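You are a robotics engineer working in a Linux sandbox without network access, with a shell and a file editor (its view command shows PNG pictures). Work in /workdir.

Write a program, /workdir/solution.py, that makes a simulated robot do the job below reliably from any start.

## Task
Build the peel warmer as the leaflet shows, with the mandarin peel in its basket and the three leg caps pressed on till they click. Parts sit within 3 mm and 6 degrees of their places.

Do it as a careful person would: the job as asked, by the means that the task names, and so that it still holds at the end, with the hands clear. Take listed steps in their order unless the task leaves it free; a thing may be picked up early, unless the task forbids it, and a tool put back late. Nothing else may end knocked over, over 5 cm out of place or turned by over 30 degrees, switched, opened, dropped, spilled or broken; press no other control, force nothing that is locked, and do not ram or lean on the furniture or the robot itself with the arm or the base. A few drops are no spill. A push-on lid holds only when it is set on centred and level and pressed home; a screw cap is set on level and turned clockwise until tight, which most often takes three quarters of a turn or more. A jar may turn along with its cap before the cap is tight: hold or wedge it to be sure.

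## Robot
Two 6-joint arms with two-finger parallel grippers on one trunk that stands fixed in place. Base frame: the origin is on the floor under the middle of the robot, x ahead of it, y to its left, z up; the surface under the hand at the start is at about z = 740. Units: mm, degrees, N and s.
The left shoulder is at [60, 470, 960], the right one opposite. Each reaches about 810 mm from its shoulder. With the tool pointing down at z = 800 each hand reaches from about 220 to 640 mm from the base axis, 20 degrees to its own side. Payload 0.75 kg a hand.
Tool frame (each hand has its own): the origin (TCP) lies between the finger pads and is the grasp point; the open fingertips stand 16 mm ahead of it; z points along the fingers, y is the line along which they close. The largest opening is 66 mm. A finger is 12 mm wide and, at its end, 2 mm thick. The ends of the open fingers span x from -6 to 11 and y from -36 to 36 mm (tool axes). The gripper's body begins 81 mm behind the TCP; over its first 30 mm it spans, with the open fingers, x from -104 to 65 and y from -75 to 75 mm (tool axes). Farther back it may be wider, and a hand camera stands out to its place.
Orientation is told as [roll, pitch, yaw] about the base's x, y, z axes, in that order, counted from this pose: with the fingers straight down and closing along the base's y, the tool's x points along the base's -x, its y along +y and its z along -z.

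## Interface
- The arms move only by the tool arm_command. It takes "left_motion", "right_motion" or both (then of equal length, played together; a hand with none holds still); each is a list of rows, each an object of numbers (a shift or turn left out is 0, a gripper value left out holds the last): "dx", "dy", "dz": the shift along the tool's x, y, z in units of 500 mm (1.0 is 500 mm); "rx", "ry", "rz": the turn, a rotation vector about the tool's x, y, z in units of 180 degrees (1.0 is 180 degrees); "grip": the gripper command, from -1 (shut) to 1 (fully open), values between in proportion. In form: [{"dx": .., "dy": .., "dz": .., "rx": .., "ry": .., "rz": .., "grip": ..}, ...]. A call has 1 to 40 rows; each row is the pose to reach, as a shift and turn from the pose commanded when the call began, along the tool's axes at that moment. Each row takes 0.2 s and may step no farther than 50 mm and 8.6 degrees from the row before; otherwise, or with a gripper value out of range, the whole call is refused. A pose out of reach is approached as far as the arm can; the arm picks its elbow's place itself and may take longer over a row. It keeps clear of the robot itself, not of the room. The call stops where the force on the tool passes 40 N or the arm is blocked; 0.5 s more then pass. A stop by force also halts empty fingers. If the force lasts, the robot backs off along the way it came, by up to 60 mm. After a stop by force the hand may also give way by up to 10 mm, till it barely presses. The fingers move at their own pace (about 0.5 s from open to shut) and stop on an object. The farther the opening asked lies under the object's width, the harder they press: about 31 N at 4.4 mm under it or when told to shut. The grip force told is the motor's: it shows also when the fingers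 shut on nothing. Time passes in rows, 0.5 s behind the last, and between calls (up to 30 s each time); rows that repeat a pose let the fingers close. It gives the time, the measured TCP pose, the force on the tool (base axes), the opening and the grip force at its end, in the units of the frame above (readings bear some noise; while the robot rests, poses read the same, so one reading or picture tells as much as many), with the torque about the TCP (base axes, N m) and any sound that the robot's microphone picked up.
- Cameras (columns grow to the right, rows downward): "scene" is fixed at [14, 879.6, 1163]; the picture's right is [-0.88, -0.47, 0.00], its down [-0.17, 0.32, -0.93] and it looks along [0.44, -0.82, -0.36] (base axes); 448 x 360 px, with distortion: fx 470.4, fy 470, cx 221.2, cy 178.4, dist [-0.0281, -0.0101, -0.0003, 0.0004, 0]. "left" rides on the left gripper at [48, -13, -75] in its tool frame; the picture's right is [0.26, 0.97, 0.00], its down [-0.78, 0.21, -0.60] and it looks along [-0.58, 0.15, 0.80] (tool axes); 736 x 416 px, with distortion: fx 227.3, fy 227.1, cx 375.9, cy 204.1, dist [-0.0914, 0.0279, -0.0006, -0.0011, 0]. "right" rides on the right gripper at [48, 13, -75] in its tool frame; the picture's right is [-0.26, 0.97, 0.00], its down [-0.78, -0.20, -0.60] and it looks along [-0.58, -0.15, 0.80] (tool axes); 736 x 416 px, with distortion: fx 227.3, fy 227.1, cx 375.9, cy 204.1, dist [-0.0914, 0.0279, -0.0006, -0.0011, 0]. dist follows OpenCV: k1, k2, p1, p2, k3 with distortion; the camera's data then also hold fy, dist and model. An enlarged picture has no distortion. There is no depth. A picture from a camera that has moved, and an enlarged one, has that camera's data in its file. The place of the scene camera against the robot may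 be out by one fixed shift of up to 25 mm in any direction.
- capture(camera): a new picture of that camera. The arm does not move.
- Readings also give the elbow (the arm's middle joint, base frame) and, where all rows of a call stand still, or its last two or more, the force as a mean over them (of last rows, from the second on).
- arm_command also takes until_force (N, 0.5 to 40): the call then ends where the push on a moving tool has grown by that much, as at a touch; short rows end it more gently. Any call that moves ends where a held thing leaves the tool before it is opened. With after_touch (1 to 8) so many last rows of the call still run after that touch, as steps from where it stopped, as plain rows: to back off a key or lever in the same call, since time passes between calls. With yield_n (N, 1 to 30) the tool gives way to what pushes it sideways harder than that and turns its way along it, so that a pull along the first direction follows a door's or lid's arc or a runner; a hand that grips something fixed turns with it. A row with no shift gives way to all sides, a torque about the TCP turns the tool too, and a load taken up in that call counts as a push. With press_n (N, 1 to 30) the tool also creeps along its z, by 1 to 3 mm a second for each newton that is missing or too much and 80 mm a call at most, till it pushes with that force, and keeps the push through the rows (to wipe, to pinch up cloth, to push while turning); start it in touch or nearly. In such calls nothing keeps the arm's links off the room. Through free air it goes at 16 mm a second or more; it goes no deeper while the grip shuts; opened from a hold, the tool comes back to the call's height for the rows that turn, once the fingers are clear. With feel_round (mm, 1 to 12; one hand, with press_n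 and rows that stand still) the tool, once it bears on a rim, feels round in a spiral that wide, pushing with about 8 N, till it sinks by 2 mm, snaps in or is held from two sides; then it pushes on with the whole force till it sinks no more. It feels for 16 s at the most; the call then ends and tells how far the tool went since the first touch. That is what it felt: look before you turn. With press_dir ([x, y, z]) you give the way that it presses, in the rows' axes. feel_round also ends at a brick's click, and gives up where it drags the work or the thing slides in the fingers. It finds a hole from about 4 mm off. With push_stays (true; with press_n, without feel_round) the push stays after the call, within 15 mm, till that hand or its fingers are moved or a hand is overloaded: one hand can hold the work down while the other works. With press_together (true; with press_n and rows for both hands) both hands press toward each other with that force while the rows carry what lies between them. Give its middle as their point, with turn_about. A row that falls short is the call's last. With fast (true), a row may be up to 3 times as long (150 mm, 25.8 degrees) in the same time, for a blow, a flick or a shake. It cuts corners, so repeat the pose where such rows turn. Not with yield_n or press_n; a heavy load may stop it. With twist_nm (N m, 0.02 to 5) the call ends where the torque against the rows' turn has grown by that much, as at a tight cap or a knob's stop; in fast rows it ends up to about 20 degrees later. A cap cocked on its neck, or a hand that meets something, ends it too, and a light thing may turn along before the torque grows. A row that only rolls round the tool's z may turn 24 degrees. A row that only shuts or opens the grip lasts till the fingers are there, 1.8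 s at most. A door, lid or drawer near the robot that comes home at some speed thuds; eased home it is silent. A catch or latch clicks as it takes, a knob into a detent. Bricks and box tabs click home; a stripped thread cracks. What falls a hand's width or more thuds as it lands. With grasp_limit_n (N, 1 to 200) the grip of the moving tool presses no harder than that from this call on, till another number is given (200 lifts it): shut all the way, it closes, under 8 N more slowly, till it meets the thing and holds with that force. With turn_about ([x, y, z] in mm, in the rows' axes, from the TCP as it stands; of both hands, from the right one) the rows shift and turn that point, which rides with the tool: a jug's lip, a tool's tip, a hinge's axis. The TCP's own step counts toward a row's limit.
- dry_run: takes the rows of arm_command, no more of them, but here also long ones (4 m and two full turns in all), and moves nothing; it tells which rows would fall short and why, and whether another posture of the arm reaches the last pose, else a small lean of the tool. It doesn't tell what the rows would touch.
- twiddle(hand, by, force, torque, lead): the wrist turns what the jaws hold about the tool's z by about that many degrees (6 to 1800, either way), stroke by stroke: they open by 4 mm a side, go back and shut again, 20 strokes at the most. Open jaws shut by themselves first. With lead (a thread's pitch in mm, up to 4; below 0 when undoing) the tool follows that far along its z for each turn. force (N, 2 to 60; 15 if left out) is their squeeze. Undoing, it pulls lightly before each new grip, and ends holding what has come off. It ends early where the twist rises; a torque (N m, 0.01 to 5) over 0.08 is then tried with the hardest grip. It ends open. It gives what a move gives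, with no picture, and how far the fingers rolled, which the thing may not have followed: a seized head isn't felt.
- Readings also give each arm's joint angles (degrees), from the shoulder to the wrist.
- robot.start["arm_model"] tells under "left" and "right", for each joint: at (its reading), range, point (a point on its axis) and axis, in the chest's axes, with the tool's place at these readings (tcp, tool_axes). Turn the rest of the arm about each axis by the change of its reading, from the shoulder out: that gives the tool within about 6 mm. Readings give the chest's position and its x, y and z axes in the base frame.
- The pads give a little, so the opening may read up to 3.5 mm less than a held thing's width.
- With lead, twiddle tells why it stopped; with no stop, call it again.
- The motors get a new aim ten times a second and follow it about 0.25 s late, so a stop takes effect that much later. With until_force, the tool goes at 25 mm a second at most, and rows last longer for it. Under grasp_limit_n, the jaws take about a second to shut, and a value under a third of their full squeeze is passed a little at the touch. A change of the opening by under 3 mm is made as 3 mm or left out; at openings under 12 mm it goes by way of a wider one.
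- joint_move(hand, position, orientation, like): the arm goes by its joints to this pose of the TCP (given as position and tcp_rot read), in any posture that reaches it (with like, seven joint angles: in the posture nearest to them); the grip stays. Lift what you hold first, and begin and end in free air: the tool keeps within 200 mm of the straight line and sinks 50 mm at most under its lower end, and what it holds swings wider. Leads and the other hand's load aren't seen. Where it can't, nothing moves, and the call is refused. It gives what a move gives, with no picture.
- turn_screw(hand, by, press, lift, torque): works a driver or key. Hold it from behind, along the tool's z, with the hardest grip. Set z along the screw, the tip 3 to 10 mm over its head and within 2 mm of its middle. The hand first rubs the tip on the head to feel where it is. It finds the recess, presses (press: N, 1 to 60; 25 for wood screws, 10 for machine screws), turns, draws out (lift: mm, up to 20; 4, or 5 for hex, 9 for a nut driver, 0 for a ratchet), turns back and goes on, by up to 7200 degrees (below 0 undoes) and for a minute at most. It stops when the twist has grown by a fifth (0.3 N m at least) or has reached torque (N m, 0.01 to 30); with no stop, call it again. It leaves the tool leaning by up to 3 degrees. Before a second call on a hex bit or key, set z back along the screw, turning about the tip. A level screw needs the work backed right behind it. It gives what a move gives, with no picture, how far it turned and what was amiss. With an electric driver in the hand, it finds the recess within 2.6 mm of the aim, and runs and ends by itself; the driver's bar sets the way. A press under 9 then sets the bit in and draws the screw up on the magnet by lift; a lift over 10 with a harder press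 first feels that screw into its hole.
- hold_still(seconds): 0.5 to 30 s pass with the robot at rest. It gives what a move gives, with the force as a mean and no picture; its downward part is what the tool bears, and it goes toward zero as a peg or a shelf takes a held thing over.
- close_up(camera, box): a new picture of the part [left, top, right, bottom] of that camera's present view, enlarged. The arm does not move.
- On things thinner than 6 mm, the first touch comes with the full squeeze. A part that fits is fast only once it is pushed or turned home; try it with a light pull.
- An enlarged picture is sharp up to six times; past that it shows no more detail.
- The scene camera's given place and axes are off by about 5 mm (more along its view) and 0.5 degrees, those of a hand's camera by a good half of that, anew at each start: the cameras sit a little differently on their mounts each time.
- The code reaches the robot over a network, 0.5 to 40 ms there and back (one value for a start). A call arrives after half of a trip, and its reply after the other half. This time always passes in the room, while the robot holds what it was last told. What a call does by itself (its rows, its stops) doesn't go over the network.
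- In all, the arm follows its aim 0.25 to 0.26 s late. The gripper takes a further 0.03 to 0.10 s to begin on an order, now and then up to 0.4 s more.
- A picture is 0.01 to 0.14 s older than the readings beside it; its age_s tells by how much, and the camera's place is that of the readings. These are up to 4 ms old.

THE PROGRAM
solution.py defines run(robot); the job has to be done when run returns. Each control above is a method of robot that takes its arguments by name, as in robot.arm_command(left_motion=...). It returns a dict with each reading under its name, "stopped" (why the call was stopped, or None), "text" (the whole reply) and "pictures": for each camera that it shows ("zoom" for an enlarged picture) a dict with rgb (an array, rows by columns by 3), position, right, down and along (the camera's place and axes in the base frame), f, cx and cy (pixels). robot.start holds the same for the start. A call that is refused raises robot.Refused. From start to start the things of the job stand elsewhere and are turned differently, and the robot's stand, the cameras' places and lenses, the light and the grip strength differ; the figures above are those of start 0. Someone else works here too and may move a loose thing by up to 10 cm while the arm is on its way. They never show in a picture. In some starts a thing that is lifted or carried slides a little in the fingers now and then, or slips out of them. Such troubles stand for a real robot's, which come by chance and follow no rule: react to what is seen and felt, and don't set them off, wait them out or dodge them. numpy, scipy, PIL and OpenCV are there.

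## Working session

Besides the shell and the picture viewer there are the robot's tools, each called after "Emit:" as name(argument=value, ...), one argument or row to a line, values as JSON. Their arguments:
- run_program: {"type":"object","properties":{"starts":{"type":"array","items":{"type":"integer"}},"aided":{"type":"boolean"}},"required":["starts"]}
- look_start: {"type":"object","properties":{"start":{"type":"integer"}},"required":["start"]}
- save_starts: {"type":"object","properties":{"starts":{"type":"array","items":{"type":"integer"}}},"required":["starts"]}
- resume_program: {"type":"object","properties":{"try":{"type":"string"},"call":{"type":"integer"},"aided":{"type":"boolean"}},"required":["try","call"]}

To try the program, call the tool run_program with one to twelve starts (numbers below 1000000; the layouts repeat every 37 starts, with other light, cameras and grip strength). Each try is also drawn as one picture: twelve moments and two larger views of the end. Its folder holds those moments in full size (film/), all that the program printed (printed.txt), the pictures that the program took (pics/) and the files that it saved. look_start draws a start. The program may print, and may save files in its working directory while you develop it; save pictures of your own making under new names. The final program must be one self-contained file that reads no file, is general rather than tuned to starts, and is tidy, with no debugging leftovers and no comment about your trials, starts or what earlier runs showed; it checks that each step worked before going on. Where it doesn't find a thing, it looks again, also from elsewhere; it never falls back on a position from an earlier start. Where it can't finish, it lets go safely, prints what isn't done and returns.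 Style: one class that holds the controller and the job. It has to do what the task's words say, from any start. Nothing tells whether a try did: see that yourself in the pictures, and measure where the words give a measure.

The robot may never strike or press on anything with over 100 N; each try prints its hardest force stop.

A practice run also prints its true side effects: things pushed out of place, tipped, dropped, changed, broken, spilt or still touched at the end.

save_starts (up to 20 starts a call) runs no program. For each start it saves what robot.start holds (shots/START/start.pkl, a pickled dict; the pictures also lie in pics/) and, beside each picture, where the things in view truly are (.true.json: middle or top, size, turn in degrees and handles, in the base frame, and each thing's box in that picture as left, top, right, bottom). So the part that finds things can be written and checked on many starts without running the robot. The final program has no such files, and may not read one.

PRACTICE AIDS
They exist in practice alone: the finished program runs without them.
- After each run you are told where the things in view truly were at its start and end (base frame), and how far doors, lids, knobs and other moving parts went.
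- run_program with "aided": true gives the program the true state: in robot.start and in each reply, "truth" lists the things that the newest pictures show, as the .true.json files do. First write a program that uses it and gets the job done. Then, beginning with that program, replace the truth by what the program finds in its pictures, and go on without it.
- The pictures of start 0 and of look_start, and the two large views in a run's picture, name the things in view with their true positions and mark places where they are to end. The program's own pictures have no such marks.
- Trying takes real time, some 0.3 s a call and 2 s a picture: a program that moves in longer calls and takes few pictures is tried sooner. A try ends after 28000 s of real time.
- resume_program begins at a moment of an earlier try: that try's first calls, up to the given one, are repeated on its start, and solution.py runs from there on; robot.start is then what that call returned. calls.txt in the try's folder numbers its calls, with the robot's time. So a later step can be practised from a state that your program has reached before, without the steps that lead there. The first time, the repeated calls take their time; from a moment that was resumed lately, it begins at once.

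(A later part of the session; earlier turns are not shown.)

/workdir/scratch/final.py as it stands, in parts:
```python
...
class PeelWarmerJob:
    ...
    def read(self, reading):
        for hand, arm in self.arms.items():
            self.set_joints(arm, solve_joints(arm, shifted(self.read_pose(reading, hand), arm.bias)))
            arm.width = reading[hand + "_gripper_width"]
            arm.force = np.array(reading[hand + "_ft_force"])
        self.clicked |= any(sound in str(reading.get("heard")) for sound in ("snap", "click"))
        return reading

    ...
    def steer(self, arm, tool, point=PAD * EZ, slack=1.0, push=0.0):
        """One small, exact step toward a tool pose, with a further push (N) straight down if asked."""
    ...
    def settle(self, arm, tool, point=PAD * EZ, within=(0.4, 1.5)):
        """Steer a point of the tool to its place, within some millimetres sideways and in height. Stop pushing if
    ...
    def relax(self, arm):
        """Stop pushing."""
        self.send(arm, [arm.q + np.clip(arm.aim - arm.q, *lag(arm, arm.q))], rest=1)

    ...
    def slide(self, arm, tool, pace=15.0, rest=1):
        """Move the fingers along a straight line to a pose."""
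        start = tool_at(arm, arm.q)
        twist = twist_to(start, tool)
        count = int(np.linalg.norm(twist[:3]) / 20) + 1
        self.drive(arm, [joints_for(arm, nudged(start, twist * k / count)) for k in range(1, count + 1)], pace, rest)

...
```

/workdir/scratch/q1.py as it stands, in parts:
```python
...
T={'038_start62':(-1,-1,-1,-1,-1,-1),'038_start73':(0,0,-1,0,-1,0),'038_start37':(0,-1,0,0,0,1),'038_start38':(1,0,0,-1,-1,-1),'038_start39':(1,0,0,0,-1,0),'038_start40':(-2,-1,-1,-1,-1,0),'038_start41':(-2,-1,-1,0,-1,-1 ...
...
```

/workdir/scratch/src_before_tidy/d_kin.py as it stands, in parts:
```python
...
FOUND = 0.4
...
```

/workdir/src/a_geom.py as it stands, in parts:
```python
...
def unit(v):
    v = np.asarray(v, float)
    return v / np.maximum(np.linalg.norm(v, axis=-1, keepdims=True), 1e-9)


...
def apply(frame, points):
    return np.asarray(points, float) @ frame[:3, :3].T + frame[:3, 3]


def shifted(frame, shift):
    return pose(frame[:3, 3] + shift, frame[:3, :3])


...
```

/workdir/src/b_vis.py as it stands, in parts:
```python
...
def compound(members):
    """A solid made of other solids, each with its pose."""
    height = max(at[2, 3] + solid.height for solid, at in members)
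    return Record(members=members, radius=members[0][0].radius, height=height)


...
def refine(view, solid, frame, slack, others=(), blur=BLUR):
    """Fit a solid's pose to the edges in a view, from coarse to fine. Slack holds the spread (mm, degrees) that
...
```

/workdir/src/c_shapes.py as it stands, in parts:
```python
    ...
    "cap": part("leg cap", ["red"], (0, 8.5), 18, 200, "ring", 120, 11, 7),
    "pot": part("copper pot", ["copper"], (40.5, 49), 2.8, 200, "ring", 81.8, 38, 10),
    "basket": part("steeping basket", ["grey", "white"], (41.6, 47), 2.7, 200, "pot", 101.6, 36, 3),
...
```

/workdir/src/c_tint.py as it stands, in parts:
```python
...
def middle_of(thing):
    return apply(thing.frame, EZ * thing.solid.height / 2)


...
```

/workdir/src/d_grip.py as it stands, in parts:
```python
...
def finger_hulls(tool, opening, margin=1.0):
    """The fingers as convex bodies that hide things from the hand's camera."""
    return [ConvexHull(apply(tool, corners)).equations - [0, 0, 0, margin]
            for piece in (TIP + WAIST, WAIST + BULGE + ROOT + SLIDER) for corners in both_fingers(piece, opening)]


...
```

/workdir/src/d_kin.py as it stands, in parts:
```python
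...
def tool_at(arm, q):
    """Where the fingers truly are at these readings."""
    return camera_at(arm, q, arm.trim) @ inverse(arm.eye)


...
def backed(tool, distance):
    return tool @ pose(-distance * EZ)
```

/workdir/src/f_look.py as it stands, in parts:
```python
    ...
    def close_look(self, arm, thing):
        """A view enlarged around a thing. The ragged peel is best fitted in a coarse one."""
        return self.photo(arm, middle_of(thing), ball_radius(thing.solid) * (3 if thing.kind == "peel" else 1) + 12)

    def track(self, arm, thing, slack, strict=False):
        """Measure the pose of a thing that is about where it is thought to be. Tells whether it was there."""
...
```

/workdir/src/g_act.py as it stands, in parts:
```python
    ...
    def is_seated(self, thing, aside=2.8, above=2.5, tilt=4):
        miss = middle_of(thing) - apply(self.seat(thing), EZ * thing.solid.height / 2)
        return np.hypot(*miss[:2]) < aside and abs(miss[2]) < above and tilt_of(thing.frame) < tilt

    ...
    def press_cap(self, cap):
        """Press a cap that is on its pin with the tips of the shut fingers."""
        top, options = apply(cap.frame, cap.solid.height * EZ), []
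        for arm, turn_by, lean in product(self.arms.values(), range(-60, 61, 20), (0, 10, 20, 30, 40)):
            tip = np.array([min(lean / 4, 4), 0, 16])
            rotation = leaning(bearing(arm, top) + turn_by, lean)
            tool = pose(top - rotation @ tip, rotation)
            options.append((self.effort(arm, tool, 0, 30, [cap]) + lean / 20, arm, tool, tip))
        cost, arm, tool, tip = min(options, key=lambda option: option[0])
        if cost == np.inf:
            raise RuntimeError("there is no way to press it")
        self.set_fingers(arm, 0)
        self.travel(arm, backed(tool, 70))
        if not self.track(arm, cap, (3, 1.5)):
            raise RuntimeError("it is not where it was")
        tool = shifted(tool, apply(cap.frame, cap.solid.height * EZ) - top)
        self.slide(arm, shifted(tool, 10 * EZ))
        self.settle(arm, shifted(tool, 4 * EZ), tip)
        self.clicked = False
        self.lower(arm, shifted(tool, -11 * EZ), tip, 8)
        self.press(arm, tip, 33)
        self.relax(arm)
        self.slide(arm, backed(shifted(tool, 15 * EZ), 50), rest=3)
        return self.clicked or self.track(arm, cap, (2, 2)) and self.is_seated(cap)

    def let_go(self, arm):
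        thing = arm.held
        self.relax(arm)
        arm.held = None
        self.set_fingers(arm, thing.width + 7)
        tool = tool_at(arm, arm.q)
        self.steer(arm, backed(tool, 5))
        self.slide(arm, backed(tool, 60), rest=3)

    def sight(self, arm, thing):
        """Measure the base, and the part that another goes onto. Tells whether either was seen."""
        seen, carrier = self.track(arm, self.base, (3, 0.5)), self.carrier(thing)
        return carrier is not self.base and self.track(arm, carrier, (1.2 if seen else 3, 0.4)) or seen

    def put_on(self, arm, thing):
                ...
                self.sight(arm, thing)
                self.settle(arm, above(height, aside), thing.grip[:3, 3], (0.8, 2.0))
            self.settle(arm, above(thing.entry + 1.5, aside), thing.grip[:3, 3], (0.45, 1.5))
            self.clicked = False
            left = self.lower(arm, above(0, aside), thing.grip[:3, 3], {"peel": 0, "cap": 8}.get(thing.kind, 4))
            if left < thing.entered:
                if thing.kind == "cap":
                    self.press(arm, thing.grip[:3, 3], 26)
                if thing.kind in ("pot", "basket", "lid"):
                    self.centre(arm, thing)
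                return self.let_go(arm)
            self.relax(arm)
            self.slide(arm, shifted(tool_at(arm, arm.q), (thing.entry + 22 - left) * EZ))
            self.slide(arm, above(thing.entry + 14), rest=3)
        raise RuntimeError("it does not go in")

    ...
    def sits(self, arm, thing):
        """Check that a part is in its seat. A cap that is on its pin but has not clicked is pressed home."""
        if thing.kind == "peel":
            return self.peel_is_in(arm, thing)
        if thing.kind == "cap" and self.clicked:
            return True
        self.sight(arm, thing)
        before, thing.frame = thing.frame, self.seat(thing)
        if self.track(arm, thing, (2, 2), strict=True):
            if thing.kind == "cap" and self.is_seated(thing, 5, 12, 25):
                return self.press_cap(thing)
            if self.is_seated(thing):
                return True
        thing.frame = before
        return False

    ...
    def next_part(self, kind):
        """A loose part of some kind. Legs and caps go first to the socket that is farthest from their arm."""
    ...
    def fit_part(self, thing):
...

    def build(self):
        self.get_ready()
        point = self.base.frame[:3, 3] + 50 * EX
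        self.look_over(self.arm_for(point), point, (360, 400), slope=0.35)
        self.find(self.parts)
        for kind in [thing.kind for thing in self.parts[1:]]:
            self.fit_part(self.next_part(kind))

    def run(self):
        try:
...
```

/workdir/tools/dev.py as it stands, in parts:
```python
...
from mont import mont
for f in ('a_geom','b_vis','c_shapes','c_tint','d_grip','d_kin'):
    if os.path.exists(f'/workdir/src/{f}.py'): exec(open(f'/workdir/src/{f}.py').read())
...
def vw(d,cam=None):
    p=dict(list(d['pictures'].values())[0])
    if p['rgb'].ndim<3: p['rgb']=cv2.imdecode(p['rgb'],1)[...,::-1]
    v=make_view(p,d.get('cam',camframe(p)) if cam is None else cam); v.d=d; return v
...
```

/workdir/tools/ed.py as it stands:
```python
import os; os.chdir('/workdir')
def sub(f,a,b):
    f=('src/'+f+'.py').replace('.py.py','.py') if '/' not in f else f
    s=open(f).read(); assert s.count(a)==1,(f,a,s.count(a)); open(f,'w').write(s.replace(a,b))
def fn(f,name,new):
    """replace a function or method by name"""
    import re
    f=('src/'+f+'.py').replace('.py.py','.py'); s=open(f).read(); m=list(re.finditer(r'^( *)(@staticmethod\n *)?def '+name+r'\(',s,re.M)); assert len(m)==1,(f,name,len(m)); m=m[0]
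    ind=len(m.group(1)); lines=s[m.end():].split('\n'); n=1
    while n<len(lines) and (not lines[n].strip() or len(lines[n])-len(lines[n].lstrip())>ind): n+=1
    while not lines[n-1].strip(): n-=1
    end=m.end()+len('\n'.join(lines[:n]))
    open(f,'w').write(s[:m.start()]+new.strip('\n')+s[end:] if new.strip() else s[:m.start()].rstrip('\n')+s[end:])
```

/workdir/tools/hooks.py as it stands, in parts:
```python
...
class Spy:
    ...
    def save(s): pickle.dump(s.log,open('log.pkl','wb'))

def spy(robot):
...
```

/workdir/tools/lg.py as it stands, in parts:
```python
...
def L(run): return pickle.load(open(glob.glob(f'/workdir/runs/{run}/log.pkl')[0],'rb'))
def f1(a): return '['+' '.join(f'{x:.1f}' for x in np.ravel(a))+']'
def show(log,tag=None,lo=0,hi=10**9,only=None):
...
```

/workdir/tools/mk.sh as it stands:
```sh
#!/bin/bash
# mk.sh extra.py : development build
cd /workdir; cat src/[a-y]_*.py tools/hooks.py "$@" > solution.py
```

```bash
cd /workdir && ls runs/039_start48 runs/040_start48 && cat runs/039_start48/printed.txt | tail -20; python3 scratch/q1.py; cat src/a_geom.py src/h_run.py
```

```text
runs/039_start48:
calls.txt
film
film.png
pics
printed.txt
solution.py

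runs/040_start48:
calls.txt
film
film.png
log.pkl
pics
printed.txt
solution.py
tealight holder: stopped in row 11 (left hand): the held thing left the tool; the commanded pose is now the measured one
mandarin peel: it cannot be seated as it lies in the fingers
mandarin peel: the arm does not get there
The peel warmer is built.
62 f0.50 n165 [-1 -1 -1 -1 -1 -1] world [-0.1 -0.2 -0.0 0.2 -0.5 0.1] own [-0.1 -0.2 -0.1 0.2 -0.5 0.1] | at centre f0.51 n108 [0.3 0.0 -0.2]
73 f0.51 n118 [ 0  0 -1  0 -1  0] world [0.5 0.8 -0.1 0.7 0.2 1.4] own [0.6 0.7 0.0 0.5 0.3 1.2] | at centre f0.57 n58 [-0.3 -0.5 0.3]
37 f0.52 n105 [ 0 -1  0  0  0  1] world [-0.2 -0.5 0.2 0.0 0.6 1.2] own [0.3 0.0 0.8 0.7 1.5 2.2] | at centre f0.60 n59 [0.1 0.2 0.1]
38 f0.52 n117 [ 1  0  0 -1 -1 -1] world [0.7 0.2 0.4 0.1 0.7 0.5] own [0.5 0.0 0.1 -0.2 0.3 0.2] | at centre f0.55 n67 [-0.3 -0.2 0.3]
39 f0.50 n114 [ 1  0  0  0 -1  0] world [0.7 -0.1 0.2 -0.5 0.9 0.1] own [0.9 0.4 0.4 0.1 1.1 1.0] | at centre f0.58 n71 [-0.3 -0.0 0.2]
40 f0.51 n110 [-2 -1 -1 -1 -1  0] world [-0.6 0.4 -0.7 0.6 -0.3 1.4] own [-0.1 0.4 -0.0 0.5 0.6 1.3] | at centre f0.59 n61 [-0.2 -0.2 -0.1]
41 f0.53 n101 [-2 -1 -1  0 -1 -1] world [-0.8 -0.8 -0.2 -0.5 0.4 -1.4] own [-0.4 -0.9 0.4 -0.6 1.1 -1.6] | at centre f0.53 n55 [0.1 1.0 0.3]
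42 f0.51 n106 [-1  0 -1  0  0  0] world [-0.4 0.2 -0.5 0.3 0.1 0.0] own [0.0 0.3 0.1 0.4 0.9 0.1] | at centre f0.58 n60 [0.1 -0.2 0.2]
43 f0.47 n106 [-1  0 -1 -1 -1  0] world [0.4 0.1 0.7 -0.2 1.0 0.9] own [0.0 0.4 0.3 0.3 0.4 1.6] | at centre f0.54 n64 [-0.0 -0.1 0.2]
44 f0.55 n114 [-1 -1 -2 -2 -1 -2] world [-1.0 0.1 -1.5 -0.5 -0.8 -0.6] own [-0.5 0.2 -0.8 -0.4 0.1 -0.5] | at centre f0.63 n56 [0.8 0.0 -0.2]
45 f0.52 n139 [ 1 -1  1 -1  0 -1] world [0.8 -0.1 0.4 -0.2 0.9 0.2] own [0.8 -0.0 0.4 -0.1 1.0 0.4] | at centre f0.59 n73 [-0.3 0.2 0.2]
46 f0.55 n136 [ 0  0 -1  0 -2  0] world [0.6 0.7 -0.1 0.6 0.2 1.1] own [0.6 0.4 -0.2 0.3 0.0 0.6] | at centre f0.56 n70 [-0.3 -0.3 0.1]
58 f0.59 n86 [-1 -1 -1  0 -1 -1] world [-0.4 -0.0 -1.1 0.8 -0.5 1.0] own [0.0 -0.3 -0.6 0.4 0.3 0.6] | at centre f0.60 n53 [0.3 -0.1 -0.0]
48 f0.46 n92 [-1  1  0  1  1  0] world [-0.5 1.8 0.0 1.8 0.8 2.1] own [-0.0 1.1 0.6 1.0 1.7 1.0] | at centre f0.48 n60 [-0.3 -1.3 0.2]
[0.5 0.6 0.5 0.7 1.0 1.0] [0.6 0.4 0.6 0.6 0.7 0.7]
[0.7 0.6 0.7 0.7 1.3 1.0] [0.7 0.4 0.5 0.6 0.5 0.6]
"""Builds the peel warmer in the leaflet's order.

Each arm first learns its own errors by sighting the base from several sides. The parts are found by their colours
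and measured by fitting their outlines in the hands' cameras. Each is then picked up, measured in the fingers, lined
up over its seat, lowered by feel and checked; a part that slips, falls or has been moved is looked for again.
Lengths are in mm, and poses are 4 by 4 matrices in the robot's base frame.
"""
from itertools import product
from types import SimpleNamespace as Record

import cv2
import numpy as np
from scipy.ndimage import distance_transform_edt
from scipy.optimize import least_squares
from scipy.spatial import ConvexHull
from scipy.spatial.transform import Rotation

BOARD = 8.0  # thickness of the boards that the parts come on
CELL = 2.0  # size of a cell of the table's map
GRID = np.stack(np.meshgrid(np.arange(200, 800, CELL), np.arange(-800, 800, CELL), [0], indexing="ij"), -1)[:, :, 0]
SEARCH_AREA = GRID[20:250:10, 85:-85:10].reshape(-1, 3)
FOUND = 0.4  # share of a part's edges that a picture has to show
FAINT = ("chimney", "peel")  # parts with weak or ragged edges
ROLLERS = ("holder", "tealight", "cap")  # parts that may be laid on their side
# Bearings and slopes from which to look at a part, and sideways shifts with which to try a seat.
LOOKS = ((0, 0.55), (45, 0.7), (-45, 0.7), (0, 0.3), (0, 0.9), (80, 0.5), (-80, 0.5))
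SEARCH_PATTERN = ((0, 0), (0, 0), (1.3, 0.8), (-1.3, 0.8), (0, -1.5), (0, 2.7), (-2.3, -1.4), (2.3, -1.4))


# ---- Geometry

EX, EY, EZ = np.eye(3)


def unit(v):
    v = np.asarray(v, float)
    return v / np.maximum(np.linalg.norm(v, axis=-1, keepdims=True), 1e-9)


def turn(vector):
    """Rotation matrix of a rotation vector (radians)."""
    return cv2.Rodrigues(np.asarray(vector, float))[0]


def turn_vector(matrix):
    return Rotation.from_matrix(matrix).as_rotvec()


def angle(a, b):
    return np.degrees(np.arccos(np.clip(unit(a) @ unit(b), -1, 1)))


def pose(position=(0, 0, 0), rotation=np.eye(3)):
    result = np.eye(4)
    result[:3, :3], result[:3, 3] = rotation, position
    return result


def inverse(frame):
    return pose(-frame[:3, :3].T @ frame[:3, 3], frame[:3, :3].T)


def apply(frame, points):
    return np.asarray(points, float) @ frame[:3, :3].T + frame[:3, 3]


def shifted(frame, shift):
    return pose(frame[:3, 3] + shift, frame[:3, :3])


def nudged(frame, twist):
    """A frame shifted by twist[:3] and turned about its origin by twist[3:]."""
    return pose(frame[:3, 3] + twist[:3], turn(twist[3:]) @ frame[:3, :3])


def twist_to(start, goal):
    return np.r_[goal[:3, 3] - start[:3, 3], turn_vector(goal[:3, :3] @ start[:3, :3].T)]


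def about_y(radians):
    return turn(EY * radians)


def about_z(degrees):
    return turn(EZ * np.radians(degrees))


def angle_of(frame):
    return np.degrees(np.linalg.norm(turn_vector(frame[:3, :3])))


def heading(frame):
    return np.degrees(np.arctan2(frame[1, 0], frame[0, 0]))


def nearest_third(frame, other):
    """Of the three like-looking turns of a frame about its axis, the one nearest to another frame."""
    return frame @ pose(rotation=about_z(120 * np.round(heading(inverse(frame) @ other) / 120)))




def run(robot):
    PeelWarmerJob(robot).run()
```

```bash
cd /workdir && cat > scratch/q3.py <<'E'
exec(open('/workdir/tools/lg.py').read())
import sys
log=L(sys.argv[1])
for tag in ('pot','basket','lid'):
    idx=[i for i,d in enumerate(log) if d['tag']==tag and 'centre' in d['stack']]
    print('---',tag); show(log,lo=idx[0]-3,hi=idx[-1]+9)
E
python3 scratch/q3.py 040_start48; python3 scratch/q3.py 038_start44
```

```text
--- pot
727 833 arm_c put_on/lower/steer miss[-0.4 -0.4 0.5] tz826.3 F[3.4 3.9 1.3]
728 834 arm_c put_on/lower/steer miss[-0.2 0.3 2.5] tz824.1 F[0.1 1.9 0.4]
729 835 arm_c put_on/lower/steer miss[0.9 -0.8 -0.6] tz824.1 F[-7.2 -7.9 1.3]
730 836 arm_c put_on/centre at[515.2 -23.9 872.8] w3.2 F[-5.3 -5.4 1.2]
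731 0 close put_on/centre/track base True [496.5 12.3 742.3] ax[-0.0 -0.1] f0.62 n96
732 0 close put_on/centre/track ring True [496.4 12.1 854.1] ax[-0.0 -0.1] f0.67 n53
733 0 close put_on/centre/track pot True [496.3 11.7 824.0] ax[0.0 0.1] f0.77 n148 grip[24.2 40.4 53.0] gax[-28.8 -0.2 -49.6]
734 837 arm_c put_on/let_go at[515.2 -23.8 872.8] w3.2 F[-3.3 -2.7 1.5]
735 839 arm_c put_on/let_go at[515.2 -23.9 872.5] w10.1 F[-0.6 -0.5 2.0]
736 840 arm_c put_on/let_go/steer miss[1.2 -0.1 0.3] tz876.9 F[9.5 11.7 -1.5]
737 843 arm_c put_on/let_go/slide at[490.1 -39.5 924.5] w10.1 F[7.8 9.5 -0.5]
738 0 close track base True [496.1 12.3 742.8] ax[-0.1 -0.1] f0.58 n121
739 0 close track ring True [496.0 12.1 854.7] ax[-0.1 -0.2] f0.58 n86
740 0 close track pot True [496.1 11.9 824.1] ax[-0.0 0.1] f0.81 n278
741 845 arm_c inspect/travel at[566.2 -174.8 972.9] w10.1 F[-9.3 -7.2 -3.3]
742 847 arm_c inspect/survey at[565.8 -174.8 973.6] w0.0 F[-10.6 -6.6 -3.5]
--- basket
810 920 arm_c put_on/lower/steer miss[1.0 0.3 1.4] tz848.4 F[1.4 2.3 3.0]
811 921 arm_c put_on/lower/steer miss[0.3 0.3 0.9] tz846.9 F[2.5 1.5 4.4]
812 922 arm_c put_on/lower/steer miss[-1.4 -0.3 -4.5] tz847.8 F[7.4 10.4 7.3] push1.6
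813 923 arm_c put_on/centre at[459.3 29.6 894.0] w1.1 F[-0.7 -1.2 1.7]
814 0 close put_on/centre/track base True [497.8 12.4 742.1] ax[0.0 -0.2] f0.62 n141
815 0 close put_on/centre/track pot True [497.7 11.9 823.9] ax[-0.0 -0.2] f0.63 n105
816 0 close put_on/centre/track basket True [497.0 12.1 843.7] ax[0.3 0.2] f0.78 n313 grip[22.6 -41.4 55.6] gax[-26.2 -0.0 -50.9]
817 924 arm_c put_on/let_go at[459.5 29.8 893.8] w1.1 F[5.7 8.2 4.7]
818 926 arm_c put_on/let_go at[458.6 28.6 890.4] w10.1 F[4.3 6.2 1.1]
819 927 arm_c put_on/let_go/steer miss[0.7 2.4 5.3] tz894.9 F[-8.5 -10.4 -1.8]
820 929 arm_c put_on/let_go/slide at[444.3 2.6 943.7] w10.1 F[9.0 11.8 0.9]
821 0 close track base True [497.3 12.5 742.0] ax[-0.1 -0.2] f0.57 n261
822 0 close track pot True [497.2 12.1 823.7] ax[-0.1 -0.2] f0.68 n119
823 0 close track basket True [496.4 12.4 843.5] ax[0.1 0.2] f0.78 n435
824 933 arm_c inspect/travel at[290.9 -359.1 957.8] w10.1 F[3.7 3.2 1.6]
825 935 arm_c inspect/survey at[290.8 -359.6 957.9] w0.0 F[4.1 2.6 1.1]
--- lid
1035 1182 arm_c put_on/lower/steer miss[-0.2 0.2 -0.6] tz888.3 F[-6.6 -6.5 -1.1]
1036 1183 arm_c put_on/lower/steer miss[0.3 0.5 -1.3] tz884.7 F[-1.4 -2.9 -0.9]
1037 1184 arm_c put_on/lower/steer miss[0.8 0.7 1.5] tz881.9 F[-3.4 -4.0 1.2]
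1038 1185 arm_c put_on/centre at[498.4 17.3 909.5] w18.7 F[-0.5 0.3 3.2]
1039 0 close put_on/centre/track base True [499.1 13.4 742.2] ax[-0.7 0.7] f0.57 n158
1040 0 close put_on/centre/track basket True [497.7 14.9 843.7] ax[-0.3 0.6] f0.74 n206
1041 0 close put_on/centre/track lid True [497.9 16.3 882.8] ax[0.6 0.2] f0.58 n174 grip[13.4 -0.4 34.1] gax[-27.3 0.4 -50.4]
1042 1186 arm_c centre/settle/steer miss[-1.6 2.8 -0.2] tz882.8 F[7.3 10.6 4.3]
1043 1187 arm_c centre/settle/steer miss[-3.2 0.4 -0.4] tz882.8 F[-4.1 -3.3 1.9]
1044 1188 arm_c centre/settle/steer miss[-0.2 0.7 -0.1] tz882.8 F[6.3 9.4 4.1]
1045 1189 arm_c put_on/let_go at[499.0 14.9 909.0] w18.7 F[-5.6 -5.0 0.9]
1046 1191 arm_c put_on/let_go at[498.5 14.3 910.7] w26.6 F[-8.9 -10.8 -2.0]
1047 1192 arm_c put_on/let_go/steer miss[-0.7 -0.7 -6.2] tz915.1 F[-3.2 -2.5 -2.3]
1048 1194 arm_c put_on/let_go/slide at[481.1 -7.4 964.6] w26.6 F[9.8 10.9 0.7]
1049 0 close track base True [498.0 12.9 741.5] ax[-0.4 0.6] f0.59 n211
1050 0 close track basket True [497.3 14.0 843.4] ax[-0.2 0.5] f0.81 n290
1051 0 close track lid True [498.1 14.4 882.2] ax[-0.1 0.1] f0.66 n208
1052 1198 arm_c  at[289.2 -468.0 1031.4] w26.6 F[4.6 0.4 1.4]
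--- pot
878 1039 arm_c put_on/lower/steer miss[0.5 -0.1 0.4] tz831.8 F[-1.0 -1.9 0.2]
879 1040 arm_c put_on/lower/steer miss[0.4 0.0 1.0] tz829.2 F[0.1 0.7 1.4]
880 1041 arm_c put_on/lower/steer miss[-0.9 0.9 -1.0] tz827.2 F[-1.0 -1.1 -1.2]
881 1042 arm_c put_on/centre at[402.4 90.9 874.0] w3.1 F[4.5 5.1 3.7]
882 0 close put_on/centre/track base True [440.8 75.7 743.8] ax[0.2 0.2] f0.66 n194
883 0 close put_on/centre/track ring True [441.1 76.1 855.9] ax[0.3 0.1] f0.70 n113
884 0 close put_on/centre/track pot True [440.8 77.0 825.5] ax[0.1 0.1] f0.75 n249 grip[23.7 -40.2 54.1] gax[-28.2 -0.6 -49.9]
885 1043 arm_c centre/settle/steer miss[-1.2 -1.6 0.1] tz825.5 F[-5.2 -9.1 -0.7]
886 1044 arm_c centre/settle/steer miss[-1.2 -0.3 -0.2] tz825.5 F[-4.1 -6.3 -0.1]
887 1045 arm_c centre/settle/steer miss[0.8 1.4 0.1] tz825.5 F[0.2 2.1 2.0]
888 1046 arm_c centre/settle/steer miss[0.1 0.1 -0.4] tz825.5 F[-6.5 -9.6 0.6]
889 1047 arm_c put_on/let_go at[402.9 90.1 873.9] w3.1 F[-3.3 -5.5 -1.0]
890 1048 arm_c put_on/let_go at[403.5 89.4 873.9] w10.0 F[-3.7 -6.3 -0.2]
891 1050 arm_c put_on/let_go/steer miss[-1.1 -0.9 0.3] tz878.3 F[8.6 13.7 -1.3]
892 1052 arm_c put_on/let_go/slide at[393.0 62.0 924.5] w10.0 F[7.3 11.7 -1.7]
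893 0 close track base True [440.0 75.1 743.8] ax[-0.0 -0.1] f0.60 n292
894 0 close track ring True [439.9 74.9 855.9] ax[0.0 -0.1] f0.69 n145
895 0 close track pot True [440.1 75.9 825.1] ax[0.1 0.1] f0.84 n347
896 1056 arm_c inspect/travel at[484.6 -316.2 900.8] w10.0 F[8.3 1.9 -1.6]
897 1058 arm_c inspect/survey at[484.4 -316.4 901.0] w0.0 F[7.6 3.0 -1.4]
--- basket
941 1105 arm_c put_on/lower/steer miss[0.1 -0.8 -2.1] tz850.8 F[-0.7 -3.0 0.9]
942 1106 arm_c put_on/lower/steer miss[1.1 -0.2 2.6] tz845.7 F[-0.3 -2.3 1.2]
943 1107 arm_c put_on/lower/steer miss[0.7 -0.1 0.3] tz845.3 F[1.4 1.4 3.9]
944 1108 arm_c put_on/centre at[406.8 99.5 892.2] w1.9 F[-1.8 -1.6 3.7]
945 0 close put_on/centre/track base True [439.9 74.9 743.3] ax[0.1 0.1] f0.56 n222
946 0 close put_on/centre/track pot True [440.2 75.9 825.1] ax[0.1 0.1] f0.68 n125
947 0 close put_on/centre/track basket True [441.1 75.4 845.5] ax[-0.7 0.3] f0.81 n312 grip[28.9 -42.1 47.3] gax[-36.4 0.9 -44.3]
948 1110 arm_c centre/settle/steer miss[1.1 -0.3 0.3] tz845.5 F[-0.1 -1.8 4.0]
949 1111 arm_c centre/settle/steer miss[0.6 -0.3 0.0] tz845.5 F[0.5 -1.9 2.7]
950 1112 arm_c put_on/let_go at[406.5 99.0 892.1] w1.9 F[-3.8 -5.7 2.1]
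951 1113 arm_c put_on/let_go at[405.9 99.2 891.7] w9.5 F[-0.4 0.0 2.7]
952 1115 arm_c put_on/let_go/steer miss[-0.1 -1.2 -3.4] tz895.6 F[4.0 7.6 -3.8]
953 1117 arm_c put_on/let_go/slide at[384.2 67.8 937.2] w9.5 F[6.1 10.6 -1.7]
954 0 close track base True [439.8 74.7 743.2] ax[0.0 0.1] f0.58 n275
955 0 close track pot True [440.0 75.5 825.1] ax[0.0 0.1] f0.74 n140
956 0 close track basket True [439.9 74.8 844.9] ax[0.1 0.1] f0.85 n462
957 1121 arm_c inspect/travel at[337.1 -271.5 889.6] w9.5 F[3.6 3.5 0.1]
958 1122 arm_c inspect/survey at[336.7 -271.2 889.7] w0.0 F[0.8 1.4 -1.8]
--- lid
1086 1258 arm_c put_on/lower/steer miss[0.3 -0.0 0.9] tz889.8 F[0.9 2.5 2.0]
1087 1259 arm_c put_on/lower/steer miss[-0.7 0.6 1.4] tz887.7 F[-0.7 -2.4 2.4]
1088 1260 arm_c put_on/lower/steer miss[-0.4 -0.8 -1.7] tz886.1 F[-4.9 -7.5 -1.1]
1089 1261 arm_c put_on/centre at[437.3 74.3 910.8] w18.9 F[-5.4 -7.6 -1.4]
1090 0 close put_on/centre/track base True [439.5 74.0 743.3] ax[-0.6 0.1] f0.64 n180
1091 0 close put_on/centre/track basket True [437.8 74.1 845.0] ax[-0.2 0.2] f0.81 n234
1092 0 close put_on/centre/track lid True [437.6 74.3 884.1] ax[0.1 0.2] f0.61 n157 grip[17.2 -0.3 31.3] gax[-37.0 0.0 -43.8]
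1093 1262 arm_c centre/settle/steer miss[-1.9 0.1 0.1] tz884.1 F[-4.2 -5.7 1.1]
1094 1264 arm_c centre/settle/steer miss[0.3 0.5 0.8] tz884.1 F[-1.2 0.5 2.0]
1095 1264 arm_c put_on/let_go at[439.7 74.5 911.0] w18.9 F[0.3 1.1 3.3]
1096 1266 arm_c put_on/let_go at[440.2 74.1 910.8] w26.9 F[-0.6 -1.1 1.7]
1097 1267 arm_c put_on/let_go/steer miss[0.8 0.2 -2.2] tz914.6 F[5.3 6.7 -2.7]
1098 1270 arm_c put_on/let_go/slide at[419.0 41.5 955.9] w26.9 F[5.8 9.8 -2.4]
1099 0 close track base True [439.9 74.4 742.9] ax[-0.6 -0.0] f0.62 n242
1100 0 close track basket True [438.5 74.1 844.6] ax[-0.3 0.1] f0.84 n276
1101 0 close track lid True [439.2 74.0 883.5] ax[0.2 0.4] f0.66 n185
1102 1274 arm_c  at[290.2 -469.5 1032.1] w26.9 F[4.9 -0.4 0.9]
```

```bash
cd /workdir && cat > scratch/q4.py <<'E'
exec(open('/workdir/tools/lg.py').read())
exec(open('/workdir/scratch/q1.py').read().split('\n')[1])
E1=[];E2=[];E3=[];Z=[]
for r,t in T.items():
    log=L(r); t=np.reshape(t,(3,2))
    tr=[d for d in log if 'track' in d]
    def axis(d,lid):
        v=vw(d); v.fingers=finger_hulls(d['tool'],d['op']); B=d['track'][2]
        fixed=compound([(SHAPES[k],h) for k,h in d['asm'] if k not in('pot','basket','peel','lid')])
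        oth={k:Record(solid=SHAPES[k],frame=B@h) for k,h in d['asm'] if k in('pot','basket')}
        oth['lid']=Record(solid=SHAPES['lid'],frame=lid)
        f=refine(v,fixed,B,(3,.5),list(oth.values()),(14,)+BLUR)
        return f,v,oth
    f,v,oth=axis(tr[-3],tr[-1]['track'][2])
    pot=refine(v,SHAPES['pot'],oth['pot'].frame,(1.2,.4),[oth['basket'],oth['lid']]).frame
    k,l=[d['track'][2] for d in tr[-2:]]
    eye=v.frame[:3,3]
    res=[];zs=[]
    for x,kind,seat in ((pot,'pot',82),(k,'basket',102),(l,'lid',141)):
        h=SHAPES[kind].height*.7
        p=apply(x,h*EZ); miss=p-apply(f.frame,(seat+h)*EZ); ray=p-eye
        res.append((miss-ray*miss[2]/ray[2])[:2]); zs.append(miss[2])
    res=np.array(res)
    print(r[-2:],t.ravel(),f1(res),'z',f1(zs),'ray',f1(unit(ray)*10),'tilt',f1(np.degrees(f.frame[:2,2])*10))
    E1.append(res-t); Z.append(zs)
print(f1(np.mean(E1,0)),f1(np.std(E1,0)),f1(np.mean(Z,0)),f1(np.std(Z,0)))
E
python3 scratch/q4.py; ls shots | head -3; cat shots/0/pics/*scene*.true.json | head -60
```

```text
62 [-1 -1 -1 -1 -1 -1] [-0.3 -0.3 -0.4 -0.1 -1.2 -0.5] z [-0.4 -0.7 -1.3] ray [4.5 4.0 -8.0] tilt [0.2 -0.0]
73 [ 0  0 -1  0 -1  0] [0.3 0.4 -0.4 0.1 -0.6 0.2] z [-0.7 -0.8 -1.1] ray [5.1 4.9 -7.1] tilt [-0.7 0.9]
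37 [ 0 -1  0  0  0  1] [-0.1 -0.3 0.3 0.3 0.3 1.4] z [-0.5 -0.7 -1.1] ray [6.1 5.7 -5.5] tilt [-3.7 -4.0]
38 [ 1  0  0 -1 -1 -1] [0.1 -0.4 -0.4 -0.6 -0.9 -0.7] z [-0.5 -0.4 -0.7] ray [6.6 5.8 -4.8] tilt [1.7 1.4]
39 [ 1  0  0  0 -1  0] [0.6 0.2 -0.2 -0.2 -0.3 0.5] z [-0.5 -0.9 -1.6] ray [6.3 3.7 -6.8] tilt [-1.0 -3.5]
40 [-2 -1 -1 -1 -1  0] [-0.5 -0.1 -0.6 -0.1 -0.3 0.5] z [-0.6 -0.8 -1.0] ray [6.0 5.7 -5.6] tilt [-3.9 0.3]
41 [-2 -1 -1  0 -1 -1] [-0.8 -0.7 -0.1 -0.1 0.2 -0.7] z [-0.4 -0.7 -0.9] ray [6.3 -5.3 -5.6] tilt [-3.1 0.7]
42 [-1  0 -1  0  0  0] [-0.5 -0.1 -0.5 -0.2 0.3 -0.5] z [-0.6 -0.8 -0.8] ray [6.3 5.4 -5.6] tilt [-3.2 -0.1]
43 [-1  0 -1 -1 -1  0] [-0.3 0.2 -0.3 -0.2 -0.3 0.9] z [-0.5 -1.0 -0.9] ray [5.1 5.1 -6.9] tilt [2.4 -2.5]
44 [-1 -1 -2 -2 -1 -2] [-1.0 -0.2 -1.3 -0.9 -0.5 -1.3] z [-0.6 -0.7 -0.8] ray [5.2 6.6 -5.4] tilt [-3.6 -0.7]
45 [ 1 -1  1 -1  0 -1] [0.6 -0.2 0.0 -0.5 -0.1 -0.4] z [-0.5 -1.0 -1.5] ray [4.8 3.6 -8.0] tilt [-0.4 -0.5]
46 [ 0  0 -1  0 -2  0] [0.4 0.3 -0.4 0.1 -0.8 -0.2] z [-0.3 -0.4 -0.8] ray [5.5 4.7 -6.9] tilt [0.5 1.9]
58 [-1 -1 -1  0 -1 -1] [-0.5 -0.5 -1.0 0.1 -0.5 0.0] z [-0.5 -0.6 -0.8] ray [6.6 4.6 -5.9] tilt [-3.2 2.0]
48 [-1  1  0  1  1  0] [-0.2 1.1 0.6 0.9 1.6 0.6] z [-0.3 -0.1 -0.4] ray [4.4 5.1 -7.4] tilt [-3.4 4.7]
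[0.3 0.4 0.3 0.3 0.5 0.4] [0.6 0.4 0.5 0.4 0.4 0.4] [-0.5 -0.7 -1.0] [0.1 0.2 0.3]
0
1
10
{"time_s": 0.0, "things": [{"name": "peel warmer base", "centre": [476.0, 67.0, 755.0], "size": [160.0, 160.0, 30.0], "yaw": -89.0, "tilt": 0, "foot_top_z": [740.0, 770.0], "box": [180, 183, 251, 216]}, {"name": "tealight holder", "centre": [297.0, 232.0, 754.0], "size": [48.0, 47.0, 12.0], "yaw": 115.0, "tilt": 0, "foot_top_z": [748.0, 760.0], "box": [245, 238, 273, 258]}, {"name": "tealight", "centre": [298.0, 316.0, 756.0], "size": [38.0, 38.0, 16.0], "yaw": 105.0, "tilt": 0, "foot_top_z": [748.0, 764.0], "box": [226, 258, 249, 280]}, {"name": "glass chimney", "centre": [344.0, 449.0, 774.0], "size": [58.0, 58.0, 52.0], "yaw": 126.0, "tilt": 0, "foot_top_z": [748.0, 800.0], "box": [145, 267, 187, 321]}, {"name": "brass leg", "centre": [415.0, 215.0, 807.0], "size": [15.0, 15.0, 119.0], "yaw": -90.0, "tilt": 0, "foot_top_z": [748.0, 867.0], "box": [201, 173, 210, 225]}, {"name": "brass leg", "centre": [480.0, 215.0, 807.0], "size": [15.0, 15.0, 119.0], "yaw": -90.0, "tilt": 0, "foot_top_z": [748.0, 867.0], "box": [172, 167, 181, 218]}, {"name": "brass leg", "centre": [545.0, 215.0, 807.0], "size": [15.0, 15.0, 119.0], "yaw": -90.0, "tilt": 0, "foot_top_z": [748.0, 867.0], "box": [144, 162, 154, 211]}, {"name": "pot ring", "centre": [489.0, 375.0, 759.0], "size": [129.0, 126.0, 8.0], "yaw": -90.0, "tilt": 0, "foot_top_z": [755.0, 763.0], "box": [90, 238, 165, 282]}, {"name": "copper pot", "centre": [510.0, -108.0, 776.0], "size": [100.0, 98.0, 56.0], "yaw": -90.0, "tilt": 0, "foot_top_z": [748.0, 804.0], "box": [217, 147, 257, 178]}, {"name": "steeping basket", "centre": [565.0, -232.0, 772.0], "size": [86.0, 86.0, 49.0], "yaw": 107.0, "tilt": 0, "foot_top_z": [748.0, 797.0], "box":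 [224, 136, 254, 149]}, {"name": "mandarin peel", "centre": [404.0, -107.0, 758.0], "size": [36.0, 36.0, 20.0], "yaw": 103.0, "tilt": 0, "foot_top_z": [748.0, 768.0], "box": [267, 170, 282, 183]}, {"name": "copper lid", "centre": [447.0, -229.0, 764.0], "size": [79.0, 79.0, 33.0], "yaw": -87.0, "tilt": 0, "foot_top_z": [748.0, 781.0], "box": [262, 150, 291, 168]}, {"name": "leg cap", "centre": [361.0, -260.0, 757.0], "size": [18.0, 18.0, 18.0], "yaw": 146.0, "tilt": 0, "foot_top_z": [748.0, 766.0], "box": [308, 158, 314, 165]}, {"name": "leg cap", "centre": [440.0, -305.0, 757.0], "size": [18.0, 18.0, 18.0], "yaw": 78.0, "tilt": 0, "foot_top_z": [748.0, 766.0], "box": [286, 150, 293, 156]}, {"name": "leg cap", "centre": [317.0, -156.0, 757.0], "size": [18.0, 18.0, 18.0], "yaw": -54.0, "tilt": 0, "foot_top_z": [748.0, 766.0], "box": [312, 173, 319, 181]}, {"name": "peel warmer parts board", "centre": [435.0, -200.0, 744.0], "size": [310.0, 290.0, 8.0], "yaw": -90.0, "tilt": 0, "foot_top_z": [740.0, 748.0], "box": [201, 145, 346, 200]}]}
```

```bash
cd /workdir && cp -r src scratch/src_039 && cat > scratch/e1.py <<'E'
exec(open('/workdir/tools/ed.py').read())
sub('c_shapes','(40.5, 49), 2.8','(40.5, 51), 2.8')
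sub('a_geom','''ROLLERS = ("holder", "tealight", "cap")  # parts that may be laid on their side
''','''ROLLERS = ("holder", "tealight", "cap")  # parts that may be laid on their side
NESTED = ("pot", "basket", "lid")  # parts that sit in one another, each with some play
DEPTH_BIAS = 1.2  # by how much the fitted outline of a nested part lies too far from the camera
''')
sub('e_ctl','''        self.clicked = False
        self.read(robot.start)''','''        self.clicked = self.popped = False
        self.read(robot.start)''')
sub('e_ctl','''        self.clicked |= any(sound in str(reading.get("heard")) for sound in ("snap", "click"))
''','''        heard = str(reading.get("heard"))
        self.clicked |= "snap" in heard or "click" in heard
        self.popped |= "pop" in heard
''')
fn('g_act','centre','''
    def off_axis(self, arm, thing):
        """The level shift from the axis of the base and its legs to a nested part that has just been measured."""
        nested = [other for other in self.things if other.kind in NESTED]
        firm = compound([(other.solid, other.home) for other in self.parts
                         if other.home is not None and other.kind not in NESTED + ("peel",)])
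        view = self.close_look(arm, self.assembly)
        fit = refine(view, firm, self.base.frame, (3, 0.5), nested, (14,) + BLUR)
        axis = fit.frame if fit.found > FOUND else self.base.frame
        return ((thing.frame - axis)[:3, 3] - DEPTH_BIAS * unit(middle_of(thing) - view.frame[:3, 3])) * [1, 1, 0]

    def centre(self, arm, thing):
        """Shift a nested part through its play toward the base's axis, so that the plays do not add up."""
        self.relax(arm)
        self.sight(arm, thing)
        if self.track(arm, thing, (2, 4)):
            aside = self.off_axis(arm, thing)
            self.settle(arm, shifted(tool_at(arm, arm.q), -aside), thing.grip[:3, 3], (1.0, 2.0))
''')
sub('g_act','''        self.steer(arm, backed(tool, 5))
        self.slide(arm, backed(tool, 60), rest=3)''','''        self.steer(arm, shifted(backed(tool, 4), 2 * EZ))
        self.slide(arm, backed(tool, 60), rest=3)''')
sub('g_act','''thing.kind in ("pot", "basket", "lid"):''','''thing.kind in NESTED:''')
sub('g_act','''            if self.is_seated(thing):
                return True
''','''            if self.is_seated(thing):
                return thing.kind != "lid" or np.linalg.norm(self.off_axis(arm, thing)) < 2.1 + 0.2 * thing.attempts
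''')
sub('g_act','''    def build(self):''','''    def check_caps(self):
        """After a pop, which is the sound of a cap coming loose, see to each fitted cap again."""
        for _ in range(3):
            if not self.popped:
                break
            self.popped = False
            for cap in self.parts:
                if cap.kind == "cap" and cap.home is not None:
                    cap.home, cap.attempts, cap.fallen = None, 0, True
                    self.fit_part(cap)

    def build(self):''')
sub('g_act','''            self.fit_part(self.next_part(kind))
''','''            self.fit_part(self.next_part(kind))
            self.check_caps()
''')
E
python3 scratch/e1.py && sed -n 1,60p src/c_tint.py | head -5; grep -n "PAD" src/d_kin.py src/c_tint.py | head; grep -n "def grasp" -A18 src/*.py | head -40; cat runs/044_start58/solution.py | tail -30; tail -5 runs/039_start58/calls.txt; grep -n "pop" runs/039_start58/calls.txt
```

```text
# ---- Finding parts in pictures

# Warmth, greenness and lightness against the table's wood (logarithmic): the mean, then the spread.
src/d_kin.py:7:PAD = 11.0  # how far ahead of the TCP the pads hold a part
src/d_kin.py:139:    return pose(rotation=about_z(azimuth)) @ pose([0, side * radius, height], leaning(0, lean)) @ pose(-PAD * EZ)
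src/d_kin.py:134:def grasp(kind, lean, side, azimuth, lying=False):
src/d_kin.py-135-    """The tool's pose in a part's frame: across the part, or on its wall at one side."""
src/d_kin.py-136-    radius, height = PARTS[kind].hold
src/d_kin.py-137-    if lying and kind != "leg":
src/d_kin.py-138-        height = min(height, 0.4 * SHAPES[kind].height)
src/d_kin.py-139-    return pose(rotation=about_z(azimuth)) @ pose([0, side * radius, height], leaning(0, lean)) @ pose(-PAD * EZ)
src/d_kin.py-140-
src/d_kin.py-141-
src/d_kin.py-142-def backed(tool, distance):
src/d_kin.py-143-    return tool @ pose(-distance * EZ)
import numpy as np
from scipy.spatial.transform import Rotation
def run(robot):
    def p(tag,s):
        t=robot.capture(camera='right')['truth']
        if tag=='start': print(type(t), t[0] if isinstance(t,list) else list(t)[:3])
        t=t if isinstance(t,list) else t.get('things')
        print(tag,s['right_position'],s['right_ft_force'],s.get('heard'),[(x['name'][-3:],x.get('middle'),x.get('turn')) for x in t if x['name'] in('copper pot','pot ring')],sum(x['name']=='leg cap' for x in t))
        return s
    s=p('start',robot.start)
    R=Rotation.from_euler('xyz',s['right_tcp_rot'],degrees=True).as_matrix()@np.diag([-1,1,-1])
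    def mv(tag,v):
        d=R.T@np.array(v,float)/500
        return p(tag,robot.arm_command(right_motion=[dict(dx=d[0]*k,dy=d[1]*k,dz=d[2]*k) for k in (.5,1,1)]))
    for k in range(4): mv('down',[0,0,-2])
    for k in range(2): mv('up',[0,0,4])
    for k in range(6): mv('back',-3*R[:,2])
902 1045.9 s arm_command
903 1045.9 s close_up
904 1046.2 s close_up
905 1046.3 s close_up
906 1050.0 s arm_command
```

```bash
cd /workdir && cat > scratch/x8.py <<'E'

def run(robot):
    r,j=spy(robot); j.setbacks=(RuntimeError,)
    fp,oa=j.fit_part,j.off_axis
    n=[0]
    def fit(thing):
        o=fp(thing)
        if thing.kind=='basket': j.popped=True
        return o
    def off(arm,thing):
        o=oa(arm,thing); print('off',thing.kind,np.round(o[:2],1),round(LAST[0].found,2),'held' if arm.held else 'free')
        if thing.kind=='lid' and not arm.held and n[0]<3:
            n[0]+=1; return o+9
        return o
    j.fit_part,j.off_axis=fit,off
    try: j.run()
    finally: r.save(); print('cpu',round(time.process_time()))
E
tools/mk.sh scratch/x8.py
```

```text
(no output)
```

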